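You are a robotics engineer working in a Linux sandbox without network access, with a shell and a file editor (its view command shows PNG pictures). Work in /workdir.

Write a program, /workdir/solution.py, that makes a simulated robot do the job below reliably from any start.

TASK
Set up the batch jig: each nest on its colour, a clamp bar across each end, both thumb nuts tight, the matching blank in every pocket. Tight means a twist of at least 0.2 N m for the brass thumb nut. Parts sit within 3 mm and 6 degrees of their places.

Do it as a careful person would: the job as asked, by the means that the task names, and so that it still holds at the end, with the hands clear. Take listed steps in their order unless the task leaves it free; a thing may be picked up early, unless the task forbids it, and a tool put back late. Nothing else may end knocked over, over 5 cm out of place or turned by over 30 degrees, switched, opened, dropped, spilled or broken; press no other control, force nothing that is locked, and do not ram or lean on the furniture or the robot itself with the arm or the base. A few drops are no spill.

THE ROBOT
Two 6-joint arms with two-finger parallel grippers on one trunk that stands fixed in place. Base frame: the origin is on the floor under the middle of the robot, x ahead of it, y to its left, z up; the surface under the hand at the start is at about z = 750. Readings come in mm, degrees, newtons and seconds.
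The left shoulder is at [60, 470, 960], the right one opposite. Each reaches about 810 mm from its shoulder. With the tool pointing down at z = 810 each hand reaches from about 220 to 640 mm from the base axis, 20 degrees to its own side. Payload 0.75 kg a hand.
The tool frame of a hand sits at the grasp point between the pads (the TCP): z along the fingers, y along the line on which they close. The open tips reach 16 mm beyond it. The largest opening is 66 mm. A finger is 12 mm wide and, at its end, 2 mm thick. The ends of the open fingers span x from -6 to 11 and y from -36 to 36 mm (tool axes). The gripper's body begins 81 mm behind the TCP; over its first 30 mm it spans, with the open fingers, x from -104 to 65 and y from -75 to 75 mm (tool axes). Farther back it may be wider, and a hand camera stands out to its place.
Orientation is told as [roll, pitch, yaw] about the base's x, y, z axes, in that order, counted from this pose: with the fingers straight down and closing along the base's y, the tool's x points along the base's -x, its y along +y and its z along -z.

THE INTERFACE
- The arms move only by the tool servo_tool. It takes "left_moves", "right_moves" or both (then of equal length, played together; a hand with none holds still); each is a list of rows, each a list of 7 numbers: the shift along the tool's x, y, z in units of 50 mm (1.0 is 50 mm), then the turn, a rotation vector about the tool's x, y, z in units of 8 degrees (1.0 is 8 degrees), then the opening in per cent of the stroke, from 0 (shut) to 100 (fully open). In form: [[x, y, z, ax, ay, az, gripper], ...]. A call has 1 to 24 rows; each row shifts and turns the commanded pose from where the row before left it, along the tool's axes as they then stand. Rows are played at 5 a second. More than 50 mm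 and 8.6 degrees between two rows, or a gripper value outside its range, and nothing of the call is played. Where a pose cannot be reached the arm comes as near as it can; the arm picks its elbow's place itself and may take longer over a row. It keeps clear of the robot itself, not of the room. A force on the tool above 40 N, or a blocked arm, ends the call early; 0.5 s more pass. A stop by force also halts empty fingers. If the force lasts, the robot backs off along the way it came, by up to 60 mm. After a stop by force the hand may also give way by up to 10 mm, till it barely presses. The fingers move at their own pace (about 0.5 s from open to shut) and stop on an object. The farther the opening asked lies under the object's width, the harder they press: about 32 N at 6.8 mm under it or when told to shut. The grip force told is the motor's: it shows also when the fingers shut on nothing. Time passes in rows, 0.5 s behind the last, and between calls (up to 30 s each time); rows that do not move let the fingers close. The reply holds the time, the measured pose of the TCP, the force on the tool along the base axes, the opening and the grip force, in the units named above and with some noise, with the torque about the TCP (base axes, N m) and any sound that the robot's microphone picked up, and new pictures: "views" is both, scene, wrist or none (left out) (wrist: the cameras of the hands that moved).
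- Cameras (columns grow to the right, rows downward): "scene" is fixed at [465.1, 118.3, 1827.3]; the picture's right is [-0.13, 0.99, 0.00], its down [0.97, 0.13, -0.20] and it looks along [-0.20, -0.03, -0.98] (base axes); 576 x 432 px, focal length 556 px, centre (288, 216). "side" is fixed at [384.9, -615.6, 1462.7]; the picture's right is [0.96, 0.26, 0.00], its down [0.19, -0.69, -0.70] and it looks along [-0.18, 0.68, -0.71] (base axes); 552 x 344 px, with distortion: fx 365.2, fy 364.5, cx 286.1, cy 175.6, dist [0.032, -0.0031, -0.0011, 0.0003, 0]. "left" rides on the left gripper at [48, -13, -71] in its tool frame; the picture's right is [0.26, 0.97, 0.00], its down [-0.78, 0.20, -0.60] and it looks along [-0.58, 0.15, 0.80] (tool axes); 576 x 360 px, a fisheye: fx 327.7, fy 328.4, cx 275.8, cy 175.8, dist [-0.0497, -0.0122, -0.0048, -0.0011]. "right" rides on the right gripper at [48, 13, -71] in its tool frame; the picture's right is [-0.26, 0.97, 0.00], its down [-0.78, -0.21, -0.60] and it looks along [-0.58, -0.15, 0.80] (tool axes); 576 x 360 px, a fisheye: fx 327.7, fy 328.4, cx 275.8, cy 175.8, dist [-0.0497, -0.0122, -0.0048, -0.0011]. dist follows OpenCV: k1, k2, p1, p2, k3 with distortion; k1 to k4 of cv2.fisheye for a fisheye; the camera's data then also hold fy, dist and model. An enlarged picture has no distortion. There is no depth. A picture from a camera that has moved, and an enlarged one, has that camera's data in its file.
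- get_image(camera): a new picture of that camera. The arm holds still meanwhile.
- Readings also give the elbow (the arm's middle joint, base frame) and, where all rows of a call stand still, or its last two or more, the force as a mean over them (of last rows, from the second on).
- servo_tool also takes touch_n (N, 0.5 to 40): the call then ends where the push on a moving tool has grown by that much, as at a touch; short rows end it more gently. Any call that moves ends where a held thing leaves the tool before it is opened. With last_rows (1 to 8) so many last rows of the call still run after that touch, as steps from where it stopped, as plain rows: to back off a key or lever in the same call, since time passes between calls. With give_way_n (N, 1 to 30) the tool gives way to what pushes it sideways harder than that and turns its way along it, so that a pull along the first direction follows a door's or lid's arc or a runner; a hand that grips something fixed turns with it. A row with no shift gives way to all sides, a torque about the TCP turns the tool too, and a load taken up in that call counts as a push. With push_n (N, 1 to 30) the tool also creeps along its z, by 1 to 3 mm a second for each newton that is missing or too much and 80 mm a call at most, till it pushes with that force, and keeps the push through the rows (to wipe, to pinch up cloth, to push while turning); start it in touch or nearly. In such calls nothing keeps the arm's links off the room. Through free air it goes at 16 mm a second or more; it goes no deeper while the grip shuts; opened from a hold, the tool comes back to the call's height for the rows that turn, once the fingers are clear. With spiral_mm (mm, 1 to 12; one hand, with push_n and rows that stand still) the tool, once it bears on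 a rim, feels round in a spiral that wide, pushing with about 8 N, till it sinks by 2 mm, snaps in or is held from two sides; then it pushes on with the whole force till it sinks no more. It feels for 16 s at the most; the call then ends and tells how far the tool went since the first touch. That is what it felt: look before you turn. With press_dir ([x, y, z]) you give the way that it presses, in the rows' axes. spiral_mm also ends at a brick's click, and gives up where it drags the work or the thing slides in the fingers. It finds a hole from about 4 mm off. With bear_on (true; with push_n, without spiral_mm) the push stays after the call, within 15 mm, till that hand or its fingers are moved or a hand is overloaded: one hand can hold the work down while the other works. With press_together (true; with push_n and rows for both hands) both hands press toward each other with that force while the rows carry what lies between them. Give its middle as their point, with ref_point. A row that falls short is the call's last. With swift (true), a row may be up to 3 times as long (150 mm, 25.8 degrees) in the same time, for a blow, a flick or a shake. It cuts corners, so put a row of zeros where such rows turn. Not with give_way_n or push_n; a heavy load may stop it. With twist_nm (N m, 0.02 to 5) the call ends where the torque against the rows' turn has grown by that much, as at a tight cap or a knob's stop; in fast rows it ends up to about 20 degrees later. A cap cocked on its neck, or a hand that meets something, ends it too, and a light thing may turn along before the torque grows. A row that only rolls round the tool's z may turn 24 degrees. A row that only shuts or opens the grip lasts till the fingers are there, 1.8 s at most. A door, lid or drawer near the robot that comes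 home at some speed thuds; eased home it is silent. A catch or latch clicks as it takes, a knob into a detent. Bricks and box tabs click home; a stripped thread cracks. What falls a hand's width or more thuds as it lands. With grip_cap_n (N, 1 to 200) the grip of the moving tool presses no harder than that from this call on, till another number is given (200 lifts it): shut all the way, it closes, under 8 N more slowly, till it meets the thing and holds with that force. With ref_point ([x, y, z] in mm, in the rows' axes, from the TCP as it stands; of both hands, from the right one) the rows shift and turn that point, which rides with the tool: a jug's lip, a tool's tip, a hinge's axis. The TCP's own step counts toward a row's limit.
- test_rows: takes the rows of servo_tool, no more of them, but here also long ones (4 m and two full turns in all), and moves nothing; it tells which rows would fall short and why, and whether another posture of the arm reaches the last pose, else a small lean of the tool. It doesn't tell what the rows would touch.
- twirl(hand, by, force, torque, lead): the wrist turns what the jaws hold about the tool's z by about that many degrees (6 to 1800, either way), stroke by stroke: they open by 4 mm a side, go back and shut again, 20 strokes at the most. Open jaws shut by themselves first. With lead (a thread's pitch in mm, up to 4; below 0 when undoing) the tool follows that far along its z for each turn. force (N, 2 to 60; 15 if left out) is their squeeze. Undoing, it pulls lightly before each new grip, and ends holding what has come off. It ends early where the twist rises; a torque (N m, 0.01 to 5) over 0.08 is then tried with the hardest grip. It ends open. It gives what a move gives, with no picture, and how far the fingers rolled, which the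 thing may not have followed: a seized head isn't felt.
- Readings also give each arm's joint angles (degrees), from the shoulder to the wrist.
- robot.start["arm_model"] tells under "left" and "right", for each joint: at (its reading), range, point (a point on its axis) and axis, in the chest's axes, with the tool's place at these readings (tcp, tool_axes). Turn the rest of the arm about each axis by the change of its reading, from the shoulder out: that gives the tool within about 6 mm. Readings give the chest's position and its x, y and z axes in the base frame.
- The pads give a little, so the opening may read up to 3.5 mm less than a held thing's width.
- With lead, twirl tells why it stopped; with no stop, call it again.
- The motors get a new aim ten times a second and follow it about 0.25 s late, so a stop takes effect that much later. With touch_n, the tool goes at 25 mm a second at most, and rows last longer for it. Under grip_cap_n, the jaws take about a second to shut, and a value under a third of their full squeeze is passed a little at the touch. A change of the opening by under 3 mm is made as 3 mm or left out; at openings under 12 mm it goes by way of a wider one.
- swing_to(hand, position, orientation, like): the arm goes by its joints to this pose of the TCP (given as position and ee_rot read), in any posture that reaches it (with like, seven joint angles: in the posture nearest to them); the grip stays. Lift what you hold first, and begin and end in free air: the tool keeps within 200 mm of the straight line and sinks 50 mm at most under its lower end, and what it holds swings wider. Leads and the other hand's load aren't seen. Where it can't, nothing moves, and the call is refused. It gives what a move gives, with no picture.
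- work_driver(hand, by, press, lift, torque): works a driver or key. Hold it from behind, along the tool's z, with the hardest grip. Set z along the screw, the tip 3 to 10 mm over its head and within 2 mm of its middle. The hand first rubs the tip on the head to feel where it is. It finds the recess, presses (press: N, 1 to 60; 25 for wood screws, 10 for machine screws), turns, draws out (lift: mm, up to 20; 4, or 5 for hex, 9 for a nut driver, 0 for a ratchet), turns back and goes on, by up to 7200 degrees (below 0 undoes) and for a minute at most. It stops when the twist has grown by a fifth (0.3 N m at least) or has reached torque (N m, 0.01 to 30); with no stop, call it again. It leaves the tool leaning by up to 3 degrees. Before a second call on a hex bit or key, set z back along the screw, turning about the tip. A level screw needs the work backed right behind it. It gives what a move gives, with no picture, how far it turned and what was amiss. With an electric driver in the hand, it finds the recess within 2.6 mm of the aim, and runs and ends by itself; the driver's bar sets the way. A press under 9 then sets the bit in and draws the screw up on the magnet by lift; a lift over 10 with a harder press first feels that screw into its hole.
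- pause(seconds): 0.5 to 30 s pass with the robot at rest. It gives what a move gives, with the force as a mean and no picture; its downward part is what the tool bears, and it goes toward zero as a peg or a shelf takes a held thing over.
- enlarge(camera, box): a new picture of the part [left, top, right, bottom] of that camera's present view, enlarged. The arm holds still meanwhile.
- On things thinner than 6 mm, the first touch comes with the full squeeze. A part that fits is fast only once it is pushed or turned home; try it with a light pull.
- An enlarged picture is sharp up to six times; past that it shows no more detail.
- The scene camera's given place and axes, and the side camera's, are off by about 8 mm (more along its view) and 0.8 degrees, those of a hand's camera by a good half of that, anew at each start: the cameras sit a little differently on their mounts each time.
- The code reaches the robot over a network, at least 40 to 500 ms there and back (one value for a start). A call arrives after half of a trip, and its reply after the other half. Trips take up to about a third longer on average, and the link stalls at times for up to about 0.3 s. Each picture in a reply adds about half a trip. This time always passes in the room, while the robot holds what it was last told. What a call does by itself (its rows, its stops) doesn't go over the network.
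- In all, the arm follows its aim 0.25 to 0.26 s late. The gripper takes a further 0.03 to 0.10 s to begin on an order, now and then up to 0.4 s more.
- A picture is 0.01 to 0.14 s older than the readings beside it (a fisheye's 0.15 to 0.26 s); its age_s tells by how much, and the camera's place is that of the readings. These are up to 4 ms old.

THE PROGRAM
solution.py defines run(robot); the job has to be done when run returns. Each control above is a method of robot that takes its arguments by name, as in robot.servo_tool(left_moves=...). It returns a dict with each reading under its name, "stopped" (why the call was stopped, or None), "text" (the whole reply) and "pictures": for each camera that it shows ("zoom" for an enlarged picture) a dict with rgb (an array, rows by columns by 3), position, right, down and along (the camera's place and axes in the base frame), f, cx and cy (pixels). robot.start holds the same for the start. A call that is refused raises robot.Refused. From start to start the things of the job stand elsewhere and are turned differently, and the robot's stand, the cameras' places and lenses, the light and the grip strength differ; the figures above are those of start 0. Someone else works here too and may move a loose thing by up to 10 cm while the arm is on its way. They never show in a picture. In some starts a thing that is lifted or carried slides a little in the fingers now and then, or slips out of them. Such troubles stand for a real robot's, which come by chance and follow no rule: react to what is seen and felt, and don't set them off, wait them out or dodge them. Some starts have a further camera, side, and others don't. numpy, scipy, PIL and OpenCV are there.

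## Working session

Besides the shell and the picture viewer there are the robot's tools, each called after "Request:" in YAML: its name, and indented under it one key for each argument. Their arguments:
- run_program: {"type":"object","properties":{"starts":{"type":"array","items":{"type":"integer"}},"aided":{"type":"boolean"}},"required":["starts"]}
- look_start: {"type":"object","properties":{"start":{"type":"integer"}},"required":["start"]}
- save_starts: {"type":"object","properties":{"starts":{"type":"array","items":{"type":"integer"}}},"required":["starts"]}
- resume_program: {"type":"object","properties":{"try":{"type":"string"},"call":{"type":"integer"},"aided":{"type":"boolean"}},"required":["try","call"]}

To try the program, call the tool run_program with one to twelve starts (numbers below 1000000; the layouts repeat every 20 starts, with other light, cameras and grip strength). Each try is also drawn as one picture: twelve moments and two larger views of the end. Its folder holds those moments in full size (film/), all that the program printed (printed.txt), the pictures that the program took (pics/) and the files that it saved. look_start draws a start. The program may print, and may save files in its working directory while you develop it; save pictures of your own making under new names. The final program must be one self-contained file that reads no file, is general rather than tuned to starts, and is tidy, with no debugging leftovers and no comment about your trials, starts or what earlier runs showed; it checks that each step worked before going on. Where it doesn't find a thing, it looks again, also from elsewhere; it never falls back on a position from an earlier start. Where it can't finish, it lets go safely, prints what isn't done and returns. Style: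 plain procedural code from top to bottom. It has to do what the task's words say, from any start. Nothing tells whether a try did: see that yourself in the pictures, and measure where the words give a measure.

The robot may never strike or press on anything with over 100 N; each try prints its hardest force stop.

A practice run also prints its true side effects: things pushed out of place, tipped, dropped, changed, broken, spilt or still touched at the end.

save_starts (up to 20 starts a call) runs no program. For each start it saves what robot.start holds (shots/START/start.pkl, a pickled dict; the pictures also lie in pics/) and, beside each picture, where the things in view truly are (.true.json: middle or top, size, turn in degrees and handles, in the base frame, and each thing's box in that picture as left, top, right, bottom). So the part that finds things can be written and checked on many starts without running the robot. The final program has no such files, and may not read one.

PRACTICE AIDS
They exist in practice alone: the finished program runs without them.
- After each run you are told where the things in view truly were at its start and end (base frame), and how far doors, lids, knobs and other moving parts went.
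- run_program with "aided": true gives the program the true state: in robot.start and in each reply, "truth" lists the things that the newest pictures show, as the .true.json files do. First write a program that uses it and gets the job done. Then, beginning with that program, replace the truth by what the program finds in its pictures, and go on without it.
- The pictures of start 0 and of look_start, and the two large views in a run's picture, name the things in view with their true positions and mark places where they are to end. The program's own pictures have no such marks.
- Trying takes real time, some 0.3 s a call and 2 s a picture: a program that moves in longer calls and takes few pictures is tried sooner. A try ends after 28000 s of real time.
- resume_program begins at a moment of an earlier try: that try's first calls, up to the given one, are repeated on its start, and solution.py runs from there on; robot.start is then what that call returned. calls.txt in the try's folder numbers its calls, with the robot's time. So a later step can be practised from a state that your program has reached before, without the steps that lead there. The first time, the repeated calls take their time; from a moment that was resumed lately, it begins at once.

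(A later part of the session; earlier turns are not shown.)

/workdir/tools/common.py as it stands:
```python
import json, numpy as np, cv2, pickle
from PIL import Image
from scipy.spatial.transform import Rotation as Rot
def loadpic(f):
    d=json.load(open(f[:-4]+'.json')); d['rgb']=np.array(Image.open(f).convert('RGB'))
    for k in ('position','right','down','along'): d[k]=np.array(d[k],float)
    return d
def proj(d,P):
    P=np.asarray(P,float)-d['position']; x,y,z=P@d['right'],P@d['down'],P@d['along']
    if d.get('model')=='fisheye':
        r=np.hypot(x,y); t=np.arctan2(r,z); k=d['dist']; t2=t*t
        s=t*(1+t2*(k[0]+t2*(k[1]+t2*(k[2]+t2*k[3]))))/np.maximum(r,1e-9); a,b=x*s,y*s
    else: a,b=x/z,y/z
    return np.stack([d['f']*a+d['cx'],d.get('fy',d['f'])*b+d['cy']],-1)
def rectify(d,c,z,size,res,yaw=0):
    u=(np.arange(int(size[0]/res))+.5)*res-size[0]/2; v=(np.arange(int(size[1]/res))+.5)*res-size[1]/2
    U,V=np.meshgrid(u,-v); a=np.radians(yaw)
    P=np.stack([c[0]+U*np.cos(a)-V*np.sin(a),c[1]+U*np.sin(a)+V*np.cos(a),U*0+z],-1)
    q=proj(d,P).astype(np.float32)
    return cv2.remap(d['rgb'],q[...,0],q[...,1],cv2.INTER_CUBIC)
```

View /workdir/view/a.png

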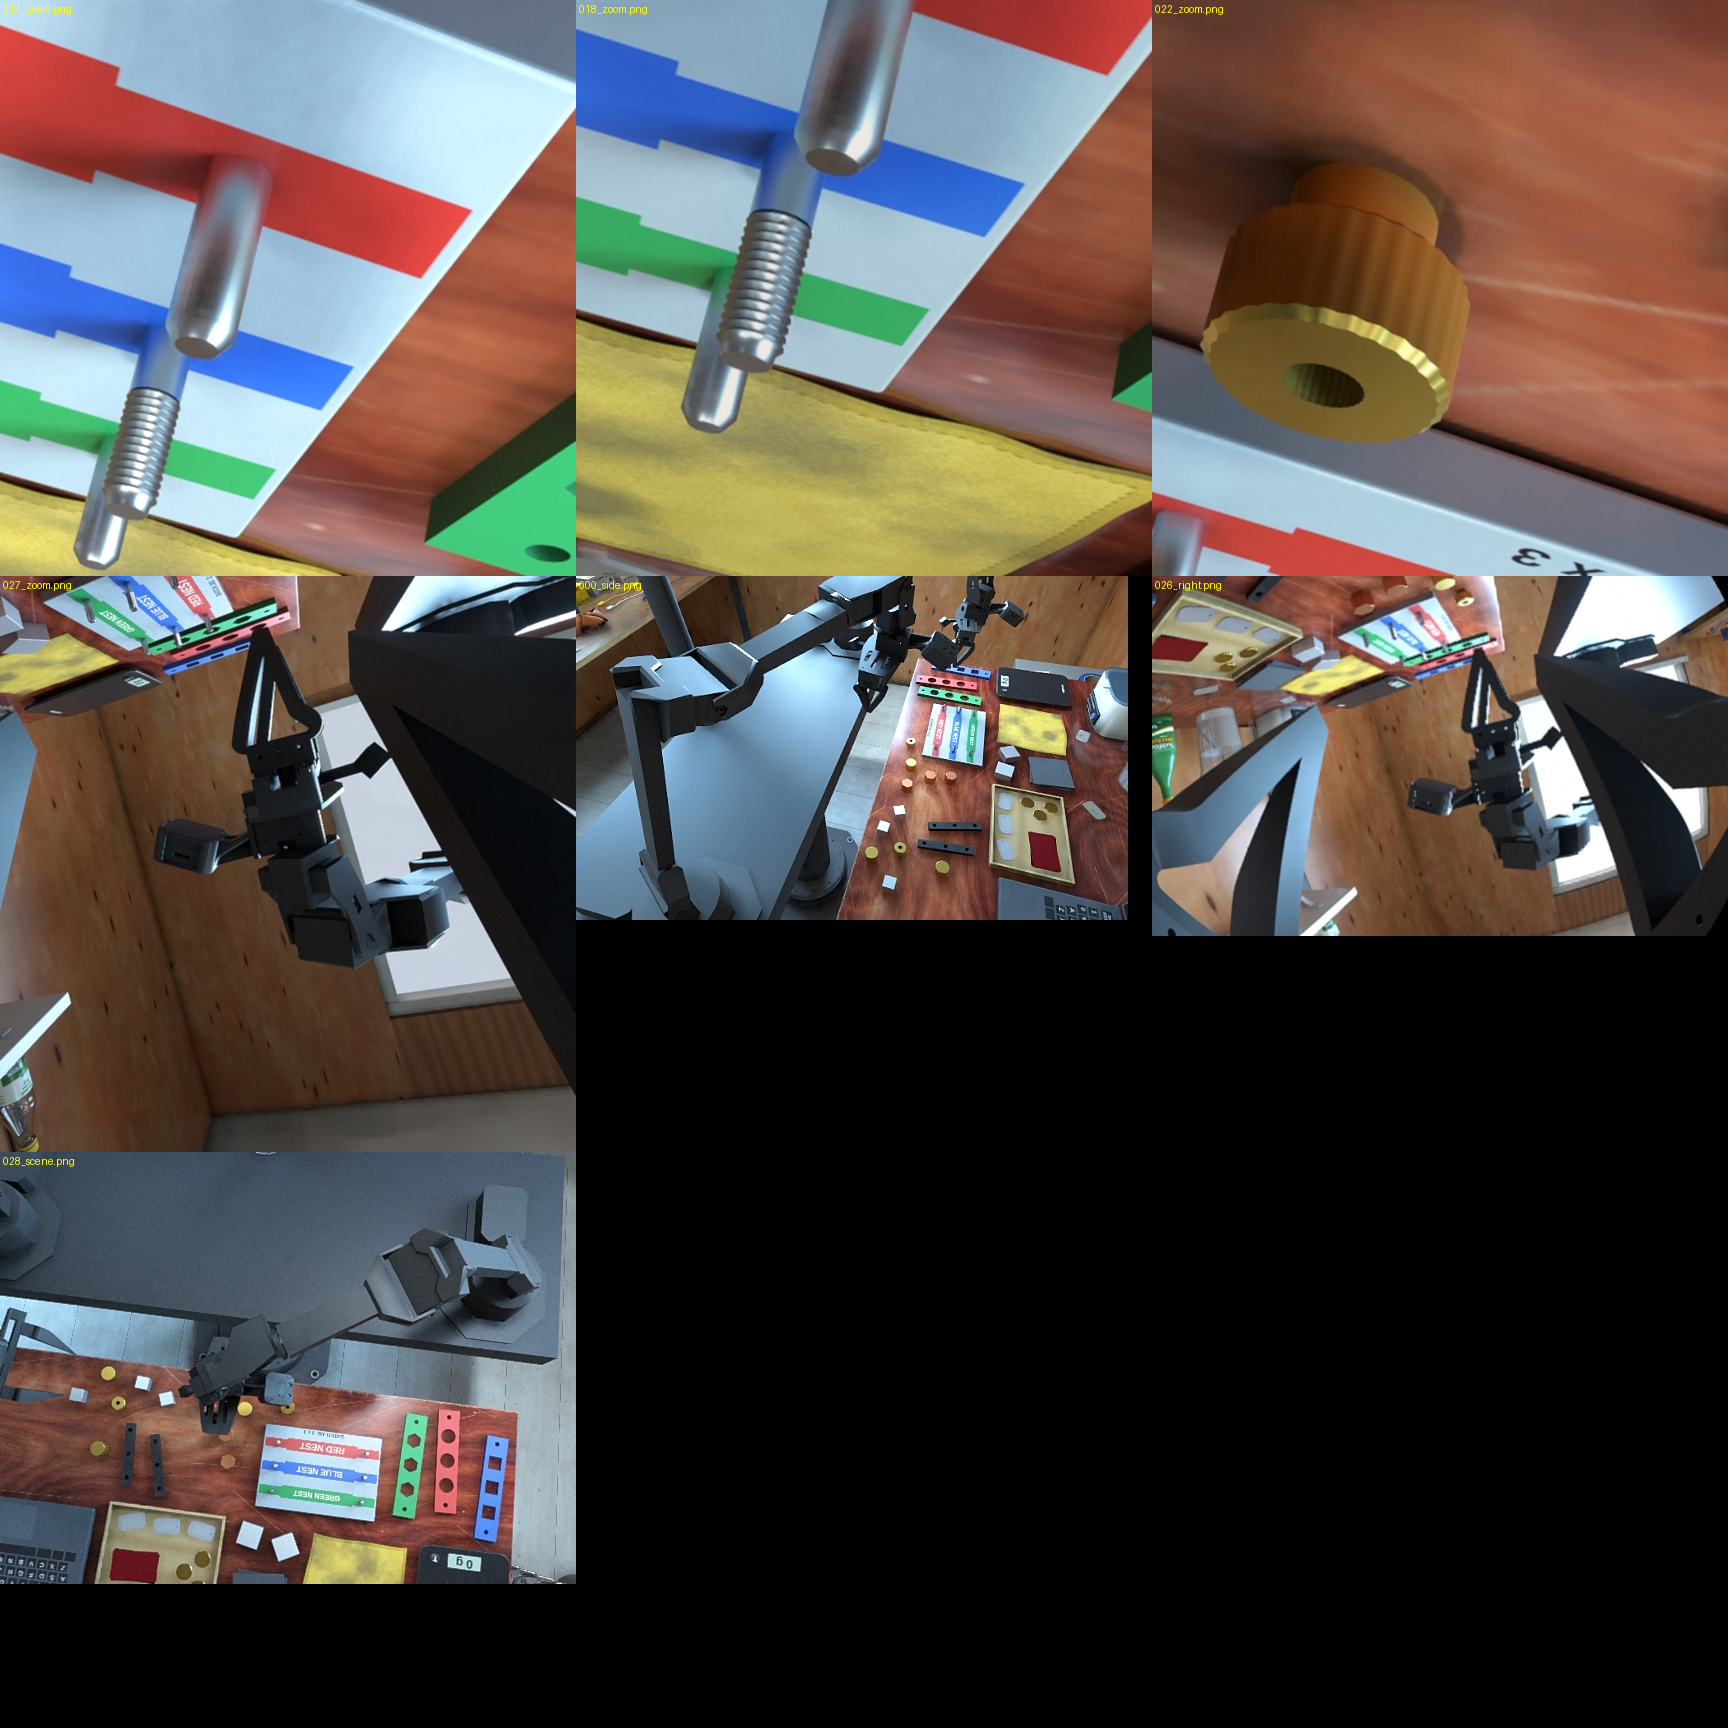

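```bash
cd /workdir; cat > tools/meas.py <<'E'
import sys; sys.path.insert(0,'tools')
from common import *
from scipy.optimize import least_squares
from scipy.ndimage import map_coordinates, gaussian_filter
def edges(d,X,N,rng,sig=1.0):
    img=gaussian_filter(d['rgb'].astype(float),(sig,sig,0))
    t=np.linspace(-rng,rng,61); q=proj(d,X[:,None]+t[None,:,None]*N[:,None])
    I=np.stack([map_coordinates(img[...,c],[q[...,1],q[...,0]],order=1) for c in range(3)],-1)
    g=np.linalg.norm(np.diff(I,axis=1),axis=2); tm=(t[1:]+t[:-1])/2
    k=g.argmax(1); out=[]
    for i in range(len(X)):
        w=np.clip(g[i]-0.6*g[i,k[i]],0,None)*(np.abs(tm-tm[k[i]])<rng/3); out.append((w*tm).sum()/w.sum())
    return np.array(out)
def seg(a,b,n=12):
    a,b=np.array(a,float),np.array(b,float); t=np.linspace(.1,.9,n)[:,None]; d=(b-a)/np.linalg.norm(b-a)
    return a+t*(b-a), np.tile([d[1],-d[0]],(n,1))
if __name__=='__main__':
    d=loadpic('runs/002_start0/pics/003_zoom.png')
    im=rectify(d,(440,190),762,(260,190),0.2,yaw=-90); Image.fromarray(im).save('view/a.png')
    P='runs/003_start0/pics/'
    ims=[]
    for f,c,z,yaw in (('003',(387,433),760,2),('004',(427,521),760,-4),('005',(404,363),760,-3),('009',(467,-120),760,15)):
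        ims.append(rectify(loadpic(P+f+'_zoom.png'),c,z,(220,70),0.15,yaw))
    Image.fromarray(np.vstack(ims)).save('view/b.png')
E
python3 tools/meas.py
```

```text
(no output)
```

View /workdir/view/a.png

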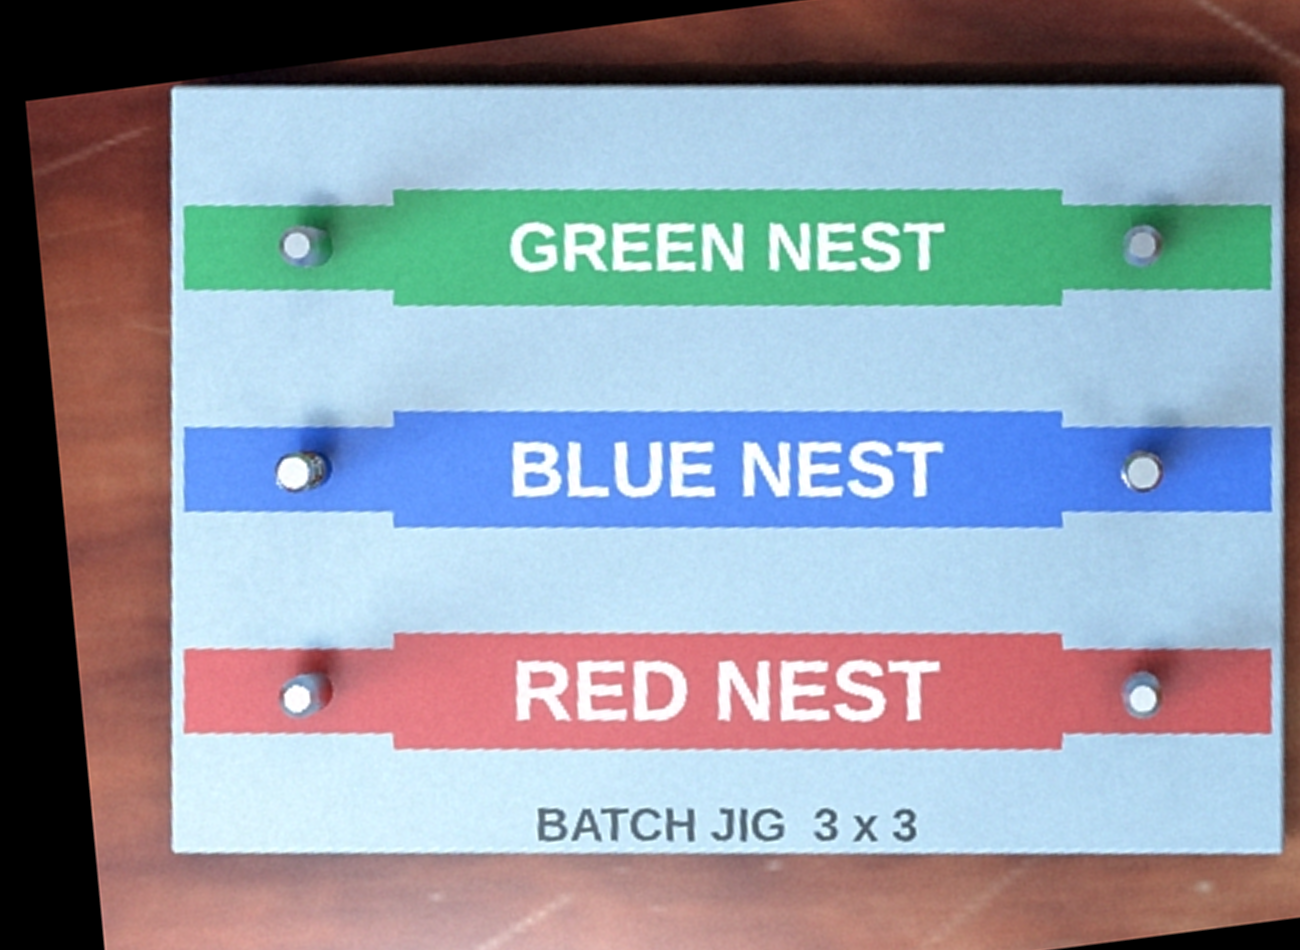

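View /workdir/view/b.png

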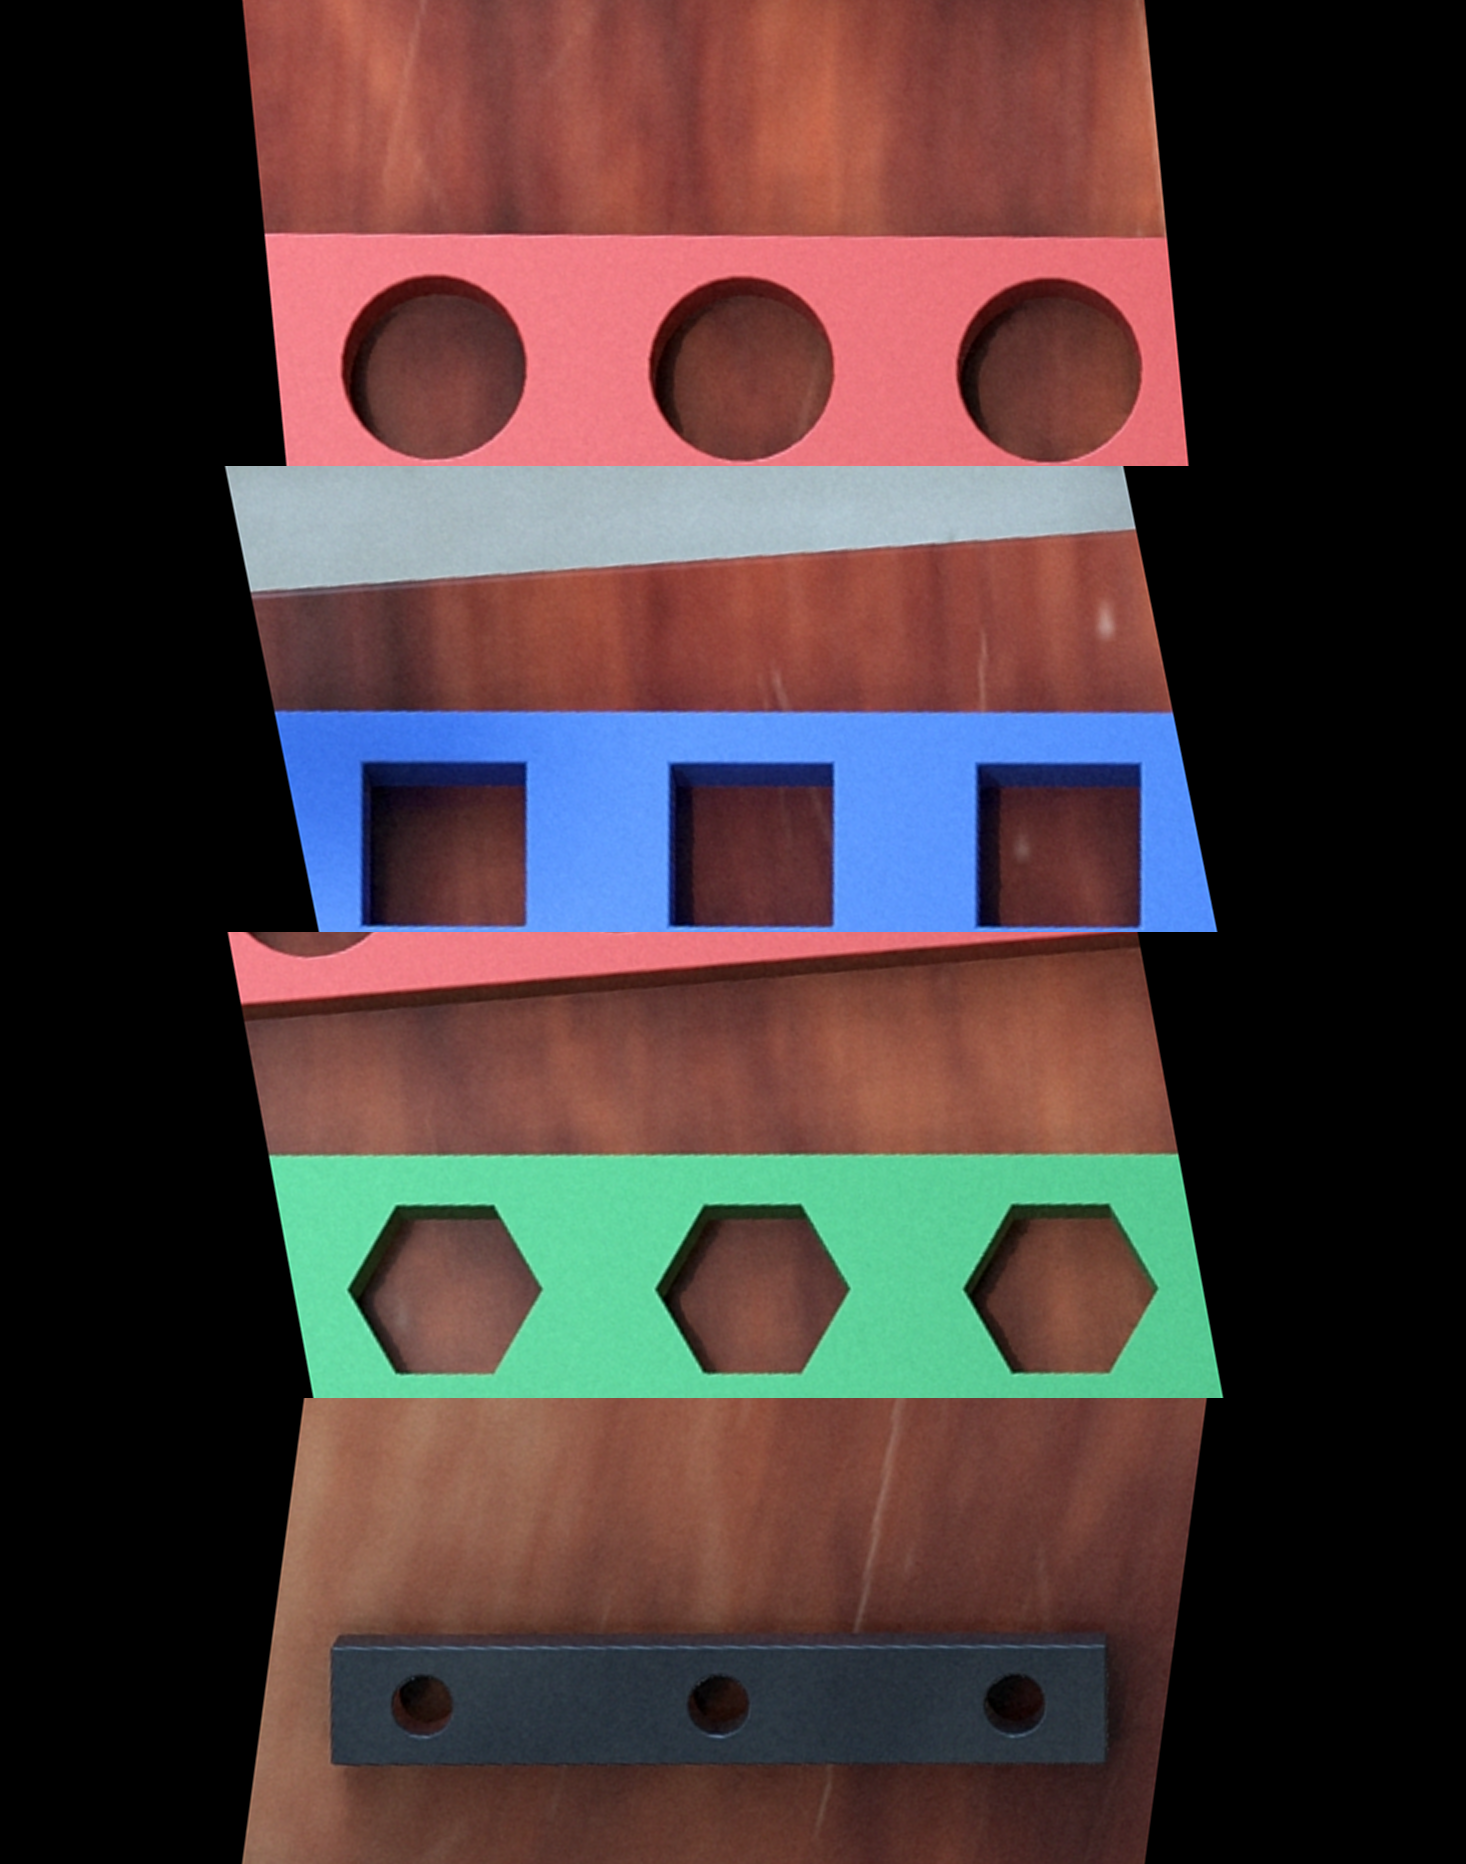

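```bash
cd /workdir; mkdir -p dev; cat > dev/kin.py <<'E'
import numpy as np, time, pickle, cv2
from scipy.spatial.transform import Rotation as Rot
R0=np.diag([-1.,1,-1])
def rx(a): c,s=np.cos(np.radians(a)),np.sin(np.radians(a)); return np.array([[1,0,0],[0,c,-s],[0,s,c]])
def ry(a): c,s=np.cos(np.radians(a)),np.sin(np.radians(a)); return np.array([[c,0,s],[0,1,0],[-s,0,c]])
def rz(a): c,s=np.cos(np.radians(a)),np.sin(np.radians(a)); return np.array([[c,-s,0],[s,c,0],[0,0,1]])
def T(R=np.eye(3),p=(0,0,0)):
    M=np.eye(4); M[:3,:3]=R; M[:3,3]=p; return M
inv=np.linalg.inv
SG={'left':-1,'right':1}
L1=np.hypot(300,59.55); A1=np.degrees(np.arctan2(59.55,300)); L2=300.; L3=199.6
CT=ry(90)
def fk(h,q):
    s=SG[h]; Z=rz(s*q[0])
    p=np.array([60,-470*s,960.])+Z@ry(q[1]+A1)@[0,0,L1]
    F=Z@ry(q[1]+q[2]-90); p=p+F@[L2,0,0]
    W=F@rx(s*q[3])@ry(q[4])@rx(s*q[5])
    return T(W@CT,p+W@[L3,0,0])
def ik(h,M,near=None):
    s=SG[h]; w=M[:3,3]-L3*M[:3,2]-[60,-470*s,960.]
    q0=s*np.degrees(np.arctan2(w[1],w[0])); r=np.hypot(w[0],w[1]); d=np.linalg.norm(w)
    c=(d*d-L1*L1-L2*L2)/(2*L1*L2)
    if abs(c)>1: return None
    e=np.arccos(c); a=np.arctan2(r,w[2])-np.arctan2(L2*np.sin(e),L1+L2*np.cos(e))
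    q1=np.degrees(a)-A1; q2=np.degrees(e)+A1
    W=(rz(s*q0)@ry(q1+q2-90)).T@M[:3,:3]@CT.T
    q4=np.degrees(np.arccos(np.clip(W[0,0],-1,1))); q3=s*np.degrees(np.arctan2(W[1,0],-W[2,0])); q5=s*np.degrees(np.arctan2(W[0,1],W[0,2]))
    return np.array([q0,q1,q2,q3,q4,q5])
def pose(r,h):
    return T(Rot.from_euler('xyz',r[h+'_ee_rot'],degrees=True).as_matrix()@R0,r[h+'_position'])
def joints(r,h): return np.array(r[h+'_joint angles'])[[0,1,3,4,5,6]]
def down(p,yaw=0,lean=0): return T(rz(yaw)@ry(-lean)@R0,p)
def row(A,B,g):
    D=inv(A)@B
    return [float(x) for x in (*(D[:3,3]/50),*(Rot.from_matrix(D[:3,:3]).as_rotvec(degrees=True)/8),g)]
def line(A,B,step=40,ang=8,n=None):
    rv=Rot.from_matrix(A[:3,:3].T@B[:3,:3]).as_rotvec()
    n=n or int(max(1,np.ceil(np.linalg.norm(B[:3,3]-A[:3,3])/step),np.ceil(np.degrees(np.linalg.norm(rv))/ang)))
    return [T(A[:3,:3]@Rot.from_rotvec(rv*k/n).as_matrix(),A[:3,3]+(B[:3,3]-A[:3,3])*k/n) for k in range(1,n+1)]
def campose(d): return T(np.array([d['right'],d['down'],d['along']]).T,d['position'])
class Exp:
    def __init__(s,robot):
        s.robot=robot; s.r=robot.start; s.cmd={h:pose(s.r,h) for h in SG}; s.log=[('start',None,None,robot.start)]; s.g={h:100 for h in SG}
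    def play(s,h,Ms,g=None,tag='',**k):
        if g is not None: s.g[h]=g
        rows=[]
        for M in Ms: rows.append(row(s.cmd[h],M,s.g[h])); s.cmd[h]=M
        k.setdefault('views','none')
        while len(rows)>24:
            s.robot.servo_tool(**{h+'_moves':rows[:24]},views='none'); rows=rows[24:]
        s.r=s.robot.servo_tool(**{h+'_moves':rows},**k); s.log.append((tag,h,s.cmd[h],s.r))
        if s.r['stopped']: print('STOP',tag,s.r['stopped'])
        return s.r
    def go(s,h,M,g=None,step=40,**k): return s.play(h,line(s.cmd[h],M,step),g,**k)
    def pic(s,h,tag='pic'):
        r=s.robot.get_image(camera=h); s.log.append((tag,h,s.cmd.get(h),r)); return r
    def pause(s,h,t,tag='pause'):
        s.r=s.robot.pause(seconds=t); s.log.append((tag,h,s.cmd[h],s.r)); return s.r
    def save(s): pickle.dump(s.log,open('log.pkl','wb'))
E
cat > dev/e1.py <<'E'
def run(robot):
    e=Exp(robot)
    e.go('right',down([250,-400,1000]))
    h='left'
    e.go(h,down([430,200,860]),views='wrist')
    print(e.pic(h)['text'])
    for t in (.5,.5,1,2,4,8): e.pause(h,t,'creep')
    q0=ik(h,e.cmd[h])
    for j in range(6):
        st=[.25,.25,.25,.4,.4,.4][j]
        for k in [1,2,3,4,5,6,7,8,7,6,5,4,3,2,1,0,-1,-2,-3,-4,-5,-6,-5,-4,-3,-2,-1,0]:
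            q=q0.copy(); q[j]+=k*st
            e.play(h,[fk(h,q)],tag='hyst%d'%j); e.pic(h,'hp%d'%j)
    e.save()
E
cat dev/kin.py dev/e1.py > solution.py
python3 - <<'E'
import sys; sys.path.insert(0,'/workdir/dev')
from kin import *
for i in range(4):
    s=pickle.load(open(f'/workdir/shots/{i}/start.pkl','rb'))
    for h in SG:
        m=s['arm_model'][h]; q=np.array(m['at'])[[0,1,3,4,5,6]]; M=fk(h,q)
        print(np.round(M[:3,3]-m['tcp']-[0,0,960],2),np.abs(M[:3,:3].T-m['tool_axes']).max().round(4),np.round(ik(h,pose(s,h))-q,2), np.round((inv(pose(s,h))@campose(s['pictures'][h]))[:3].ravel(),3))
E
```

```text
[-0.07  0.02  0.11] 0.0009 [ 0.01 -0.04  0.05 -0.01 -0.07  0.09] [ 2.5500e-01 -7.7600e-01 -5.7600e-01  4.7148e+01  9.6700e-01  2.0400e-01
  1.5300e-01 -1.3786e+01 -1.0000e-03 -5.9600e-01  8.0300e-01 -7.1307e+01]
[-0.02 -0.01  0.11] 0.0007 [-0.02 -0.    0.04 -0.04 -0.02  0.07] [-2.5500e-01 -7.7600e-01 -5.7700e-01  4.7366e+01  9.6700e-01 -2.0500e-01
 -1.5100e-01  1.3458e+01 -1.0000e-03 -5.9600e-01  8.0300e-01 -7.1105e+01]
[-0.12  0.03  0.13] 0.0009 [ 0.05 -0.03  0.09 -0.02 -0.12  0.09] [  0.255  -0.776  -0.577  48.803   0.967   0.205   0.152 -12.32    0.
  -0.596   0.803 -71.619]
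[-0.1   0.04  0.12] 0.0008 [ 0.01 -0.07  0.12 -0.03 -0.14  0.09] [-2.5700e-01 -7.7600e-01 -5.7600e-01  4.8044e+01  9.6700e-01 -2.0500e-01
 -1.5500e-01  1.1931e+01  2.0000e-03 -5.9600e-01  8.0300e-01 -7.0755e+01]
[-0.11  0.01  0.2 ] 0.0009 [ 0.04  0.03  0.02 -0.08 -0.07  0.08] [ 2.5700e-01 -7.7600e-01 -5.7600e-01  4.7376e+01  9.6600e-01  2.0700e-01
  1.5200e-01 -1.3539e+01  2.0000e-03 -5.9600e-01  8.0300e-01 -7.1586e+01]
[-0.11  0.01  0.08] 0.0009 [-0.03 -0.02  0.03 -0.   -0.01  0.06] [-2.5500e-01 -7.7600e-01 -5.7700e-01  4.7236e+01  9.6700e-01 -2.0400e-01
 -1.5300e-01  1.3610e+01  1.0000e-03 -5.9700e-01  8.0200e-01 -7.0715e+01]
[-0.12 -0.03  0.12] 0.0008 [ 0.04  0.    0.02 -0.06 -0.03  0.05] [  0.257  -0.775  -0.577  48.104   0.966   0.206   0.153 -14.088   0.
  -0.597   0.802 -71.749]
[-0.12  0.07  0.17] 0.0008 [-0.   -0.01  0.07 -0.06 -0.08  0.07] [-2.5600e-01 -7.7600e-01 -5.7700e-01  4.7043e+01  9.6700e-01 -2.0600e-01
 -1.5200e-01  1.2800e+01 -1.0000e-03 -5.9600e-01  8.0300e-01 -7.1009e+01]
```

Request:
run_program:
  starts: [0]
  aided: true

```text
start 0: the program ran to its end; ended at 186 s after 345 calls; force stops 0; side effects: none; picture: runs/004_start0/film.png
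truly, at the start (base frame, mm): jig plate middle [440.0, 190.0, 771.0], turned -90.0 degrees; red nest middle [387.0, 433.0, 755.0], turned 2.0 degrees; brass seal middle [340.0, 32.0, 762.0], turned 48.0 degrees; brass seal middle [305.0, -242.0, 762.0], turned -84.0 degrees; brass seal middle [451.0, -235.0, 762.0], turned 89.0 degrees; blue nest middle [427.0, 521.0, 755.0], turned -4.0 degrees; aluminium cube middle [340.0, -122.0, 762.0], turned -159.0 degrees; aluminium cube middle [355.0, -295.0, 762.0], turned -92.0 degrees; aluminium cube middle [315.0, -173.0, 762.0], turned 86.0 degrees; green nest middle [404.0, 363.0, 755.0], turned -3.0 degrees; copper hexagon middle [394.0, 3.0, 762.0], turned -178.0 degrees; copper hexagon middle [343.0, -38.0, 762.0], turned -83.0 degrees; copper hexagon middle [444.0, 14.0, 762.0], turned 176.0 degrees; clamp bar middle [467.0, -120.0, 755.0], turned 15.0 degrees; clamp bar middle [453.0, -179.0, 755.0], turned 6.0 degrees; brass thumb nut middle [325.0, 114.0, 760.0], turned -112.0 degrees
truly, at the end (base frame, mm): jig plate middle [440.0, 190.0, 771.0], turned -90.0 degrees; red nest middle [387.0, 433.0, 755.0], turned 2.0 degrees; brass seal middle [340.0, 32.0, 762.0], turned 48.0 degrees; brass seal middle [305.0, -242.0, 762.0], turned -84.0 degrees; brass seal middle [451.0, -235.0, 762.0], turned 89.0 degrees; blue nest middle [427.0, 521.0, 755.0], turned -4.0 degrees; aluminium cube middle [340.0, -122.0, 762.0], turned -159.0 degrees; aluminium cube middle [355.0, -295.0, 762.0], turned -92.0 degrees; aluminium cube middle [315.0, -173.0, 762.0], turned 86.0 degrees; green nest middle [404.0, 363.0, 755.0], turned -3.0 degrees; copper hexagon middle [394.0, 3.0, 762.0], turned -178.0 degrees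; copper hexagon middle [343.0, -38.0, 762.0], turned -83.0 degrees; copper hexagon middle [444.0, 14.0, 762.0], turned 176.0 degrees; clamp bar middle [467.0, -120.0, 755.0], turned 15.0 degrees; clamp bar middle [453.0, -179.0, 755.0], turned 6.0 degrees; brass thumb nut middle [325.0, 114.0, 760.0], turned -112.0 degrees
taken
```

```bash
cd /workdir; cat > tools/an1.py <<'E'
import sys; sys.path.insert(0,'/workdir/dev')
from kin import *
np.set_printoptions(precision=2,suppress=True,linewidth=200)
L=pickle.load(open(sys.argv[1],'rb'))
print([ (k,type(v)) for k,v in L[3][3].items()])
h='left'
X=[inv(pose(L[i][3],h))@campose(L[i+1][3]['pictures'][h]) for i in range(len(L)-1) if L[i][0].startswith('hyst')]
P=np.array([x[:3,3] for x in X]); print(P.mean(0),P.std(0))
HE=T(Rot.from_matrix([x[:3,:3] for x in X]).mean().as_matrix(),P.mean(0)); print(HE)
for i,(tag,hh,cmd,r) in enumerate(L):
    if tag=='creep': print(r['clock'],pose(r,h)[:3,3]-cmd[:3,3],ik(h,pose(r,h))-ik(h,cmd),r['left_wrist_force'])
q0=ik(h,L[2][2]); print(q0)
for j in range(6):
    print('joint',j)
    c=np.array([ik(h,cmd)-q0 for tag,hh,cmd,r in L if tag=='hp%d'%j]); m=np.array([ik(h,campose(r['pictures'][h])@inv(HE))-q0 for tag,hh,cmd,r in L if tag=='hp%d'%j])
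    print(' cmd',c[:,j]); print(' got',m[:,j]); print(' dif',m[:,j]-c[:,j]); print(' others first/last',m[0],m[-1])
E
python3 tools/an1.py runs/004_start0/log.pkl
```

```text
[('stopped', <class 'NoneType'>), ('text', <class 'str'>), ('taken', <class 'str'>), ('truth', <class 'list'>), ('pictures', <class 'dict'>)]
[ 47.37 -13.86 -71.55] [0.17 0.17 0.16]
[[  0.26  -0.78  -0.58  47.37]
 [  0.97   0.21   0.15 -13.86]
 [ -0.    -0.6    0.8  -71.55]
 [  0.     0.     0.     1.  ]]
4.9 [ 4.2 -0.8  4.4] [-0.21  0.15 -1.19 -0.04  0.83 -0.29] [-0.9, 0.6, 0.5]
6.0 [ 4.  -0.8  4.2] [-0.16  0.17 -1.19 -0.13  0.86 -0.2 ] [0.3, -0.3, 1.5]
7.6 [ 3.9 -0.8  3.9] [-0.18  0.23 -1.23 -0.07  0.92 -0.25] [0.1, 0.2, 1.6]
10.2 [ 3.4 -0.7  3.3] [-0.15  0.2  -1.06 -0.07  0.77 -0.22] [0.7, 1.3, 0.8]
14.8 [ 3.8 -1.3  1.6] [-0.09  0.2  -0.69 -0.15 -0.03 -0.12] [0.8, -0.9, 2.1]
23.5 [ 3.  -1.1  0.6] [-0.1   0.26 -0.57 -0.02 -0.05 -0.2 ] [0.3, -0.7, 1.8]
[36.12 27.64 89.86  0.   62.5  36.12]
joint 0
 cmd [ 0.25  0.5   0.75  1.    1.25  1.5   1.75  2.    1.75  1.5   1.25  1.    0.75  0.5   0.25  0.   -0.25 -0.5  -0.75 -1.   -1.25 -1.5  -1.25 -1.   -0.75 -0.5  -0.25  0.  ]
 got [-0.05  0.22  0.51  0.7   0.91  1.14  1.37  1.62  1.63  1.63  1.62  1.41  1.22  0.74  0.56  0.34  0.05 -0.1  -0.37 -0.58 -0.88 -1.2  -1.21 -1.21 -1.11 -0.78 -0.43 -0.31]
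 dif [-0.3  -0.28 -0.24 -0.3  -0.34 -0.36 -0.38 -0.38 -0.12  0.13  0.37  0.41  0.47  0.24  0.31  0.34  0.3   0.4   0.38  0.42  0.37  0.3   0.04 -0.21 -0.36 -0.28 -0.18 -0.31]
 others first/last [-0.05  0.28 -0.56 -0.06 -0.06 -0.13] [-0.31  0.23 -0.25 -0.05  0.36  0.01]
joint 1
 cmd [ 0.25  0.5   0.75  1.    1.25  1.5   1.75  2.    1.75  1.5   1.25  1.    0.75  0.5   0.25  0.   -0.25 -0.5  -0.75 -1.   -1.25 -1.5  -1.25 -1.   -0.75 -0.5  -0.25  0.  ]
 got [ 0.24  0.25  0.49  0.8   0.81  1.01  1.2   1.45  1.68  1.7   1.71  1.71  1.67  1.61  1.56  1.18  0.76  0.45  0.13  0.09 -0.09 -0.48 -0.58 -0.57 -0.58 -0.59 -0.57 -0.56]
 dif [-0.01 -0.25 -0.26 -0.2  -0.44 -0.49 -0.55 -0.55 -0.07  0.2   0.46  0.71  0.92  1.11  1.31  1.18  1.01  0.95  0.88  1.09  1.16  1.02  0.67  0.43  0.17 -0.09 -0.32 -0.56]
 others first/last [-0.26  0.24 -0.25 -0.05  0.01 -0.  ] [-0.03 -0.56 -0.06  0.14 -0.08 -0.01]
joint 2
 cmd [ 0.25  0.5   0.75  1.    1.25  1.5   1.75  2.    1.75  1.5   1.25  1.    0.75  0.5   0.25  0.   -0.25 -0.5  -0.75 -1.   -1.25 -1.5  -1.25 -1.   -0.75 -0.5  -0.25  0.  ]
 got [ 0.02  0.41  0.4   0.59  0.68  1.47  1.8   2.08  2.02  1.85  1.5   1.33  1.24  0.98  0.29  0.2   0.09 -0.08 -0.4  -0.53 -0.99 -1.13 -1.15 -1.   -0.96 -0.6  -0.51 -0.01]
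 dif [-0.23 -0.09 -0.35 -0.41 -0.57 -0.03  0.05  0.08  0.27  0.35  0.25  0.33  0.49  0.48  0.04  0.2   0.34  0.42  0.35  0.47  0.26  0.37  0.1  -0.   -0.21 -0.1  -0.26 -0.01]
 others first/last [-0.02 -0.52  0.02 -0.16 -0.13  0.15] [ 0.09 -0.07 -0.01 -0.15 -0.41  0.3 ]
joint 3
 cmd [ 0.4  0.8  1.2  1.6  2.   2.4  2.8  3.2  2.8  2.4  2.   1.6  1.2  0.8  0.4  0.  -0.4 -0.8 -1.2 -1.6 -2.  -2.4 -2.  -1.6 -1.2 -0.8 -0.4  0. ]
 got [ 0.11  0.39  1.13  1.46  1.72  2.41  2.42  3.12  3.12  2.41  2.17  1.78  1.47  0.81  0.49 -0.01 -0.04 -0.75 -0.75 -1.48 -1.91 -2.24 -2.24 -1.91 -1.2  -0.9  -0.58 -0.27]
 dif [-0.29 -0.41 -0.07 -0.14 -0.28  0.01 -0.38 -0.08  0.32  0.01  0.17  0.18  0.27  0.01  0.09 -0.01  0.36  0.05  0.45  0.12  0.09  0.16 -0.24 -0.31  0.   -0.1  -0.18 -0.27]
 others first/last [ 0.12 -0.05  0.05  0.11 -0.46  0.33] [ 0.1  -0.02  0.12 -0.27  0.1   0.08]
joint 4
 cmd [ 0.4  0.8  1.2  1.6  2.   2.4  2.8  3.2  2.8  2.4  2.   1.6  1.2  0.8  0.4  0.  -0.4 -0.8 -1.2 -1.6 -2.  -2.4 -2.  -1.6 -1.2 -0.8 -0.4  0. ]
 got [ 0.23  0.81  0.82  1.41  1.9   1.9   2.43  3.07  3.34  2.78  1.89  1.85  0.8   0.81  0.83  0.05 -0.57 -0.3  -0.89 -1.61 -1.56 -2.14 -2.32 -1.59 -1.72 -1.16 -0.37 -0.35]
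 dif [-0.17  0.01 -0.38 -0.19 -0.1  -0.5  -0.37 -0.13  0.54  0.38 -0.11  0.25 -0.4   0.01  0.43  0.05 -0.17  0.5   0.31 -0.01  0.44  0.26 -0.32  0.01 -0.52 -0.36  0.03 -0.35]
 others first/last [ 0.12 -0.04  0.17  0.01  0.23  0.11] [ 0.11  0.02  0.24  0.01 -0.35  0.1 ]
joint 5
 cmd [ 0.4  0.8  1.2  1.6  2.   2.4  2.8  3.2  2.8  2.4  2.   1.6  1.2  0.8  0.4  0.  -0.4 -0.8 -1.2 -1.6 -2.  -2.4 -2.  -1.6 -1.2 -0.8 -0.4  0. ]
 got [ 0.29  0.39  1.13  1.42  1.58  1.94  2.35  3.15  3.17  2.99  2.15  1.81  1.6   1.28  1.01  0.28  0.12 -0.09 -0.82 -1.   -1.82 -1.82 -1.9  -1.67 -1.48 -1.14 -0.78 -0.44]
 dif [-0.11 -0.41 -0.07 -0.18 -0.42 -0.46 -0.45 -0.05  0.37  0.59  0.15  0.21  0.4   0.48  0.61  0.28  0.52  0.71  0.38  0.6   0.18  0.58  0.1  -0.07 -0.28 -0.34 -0.38 -0.44]
 others first/last [ 0.13  0.01  0.25 -0.01 -0.33  0.29] [ 0.12  0.03  0.05 -0.    0.09 -0.44]
```

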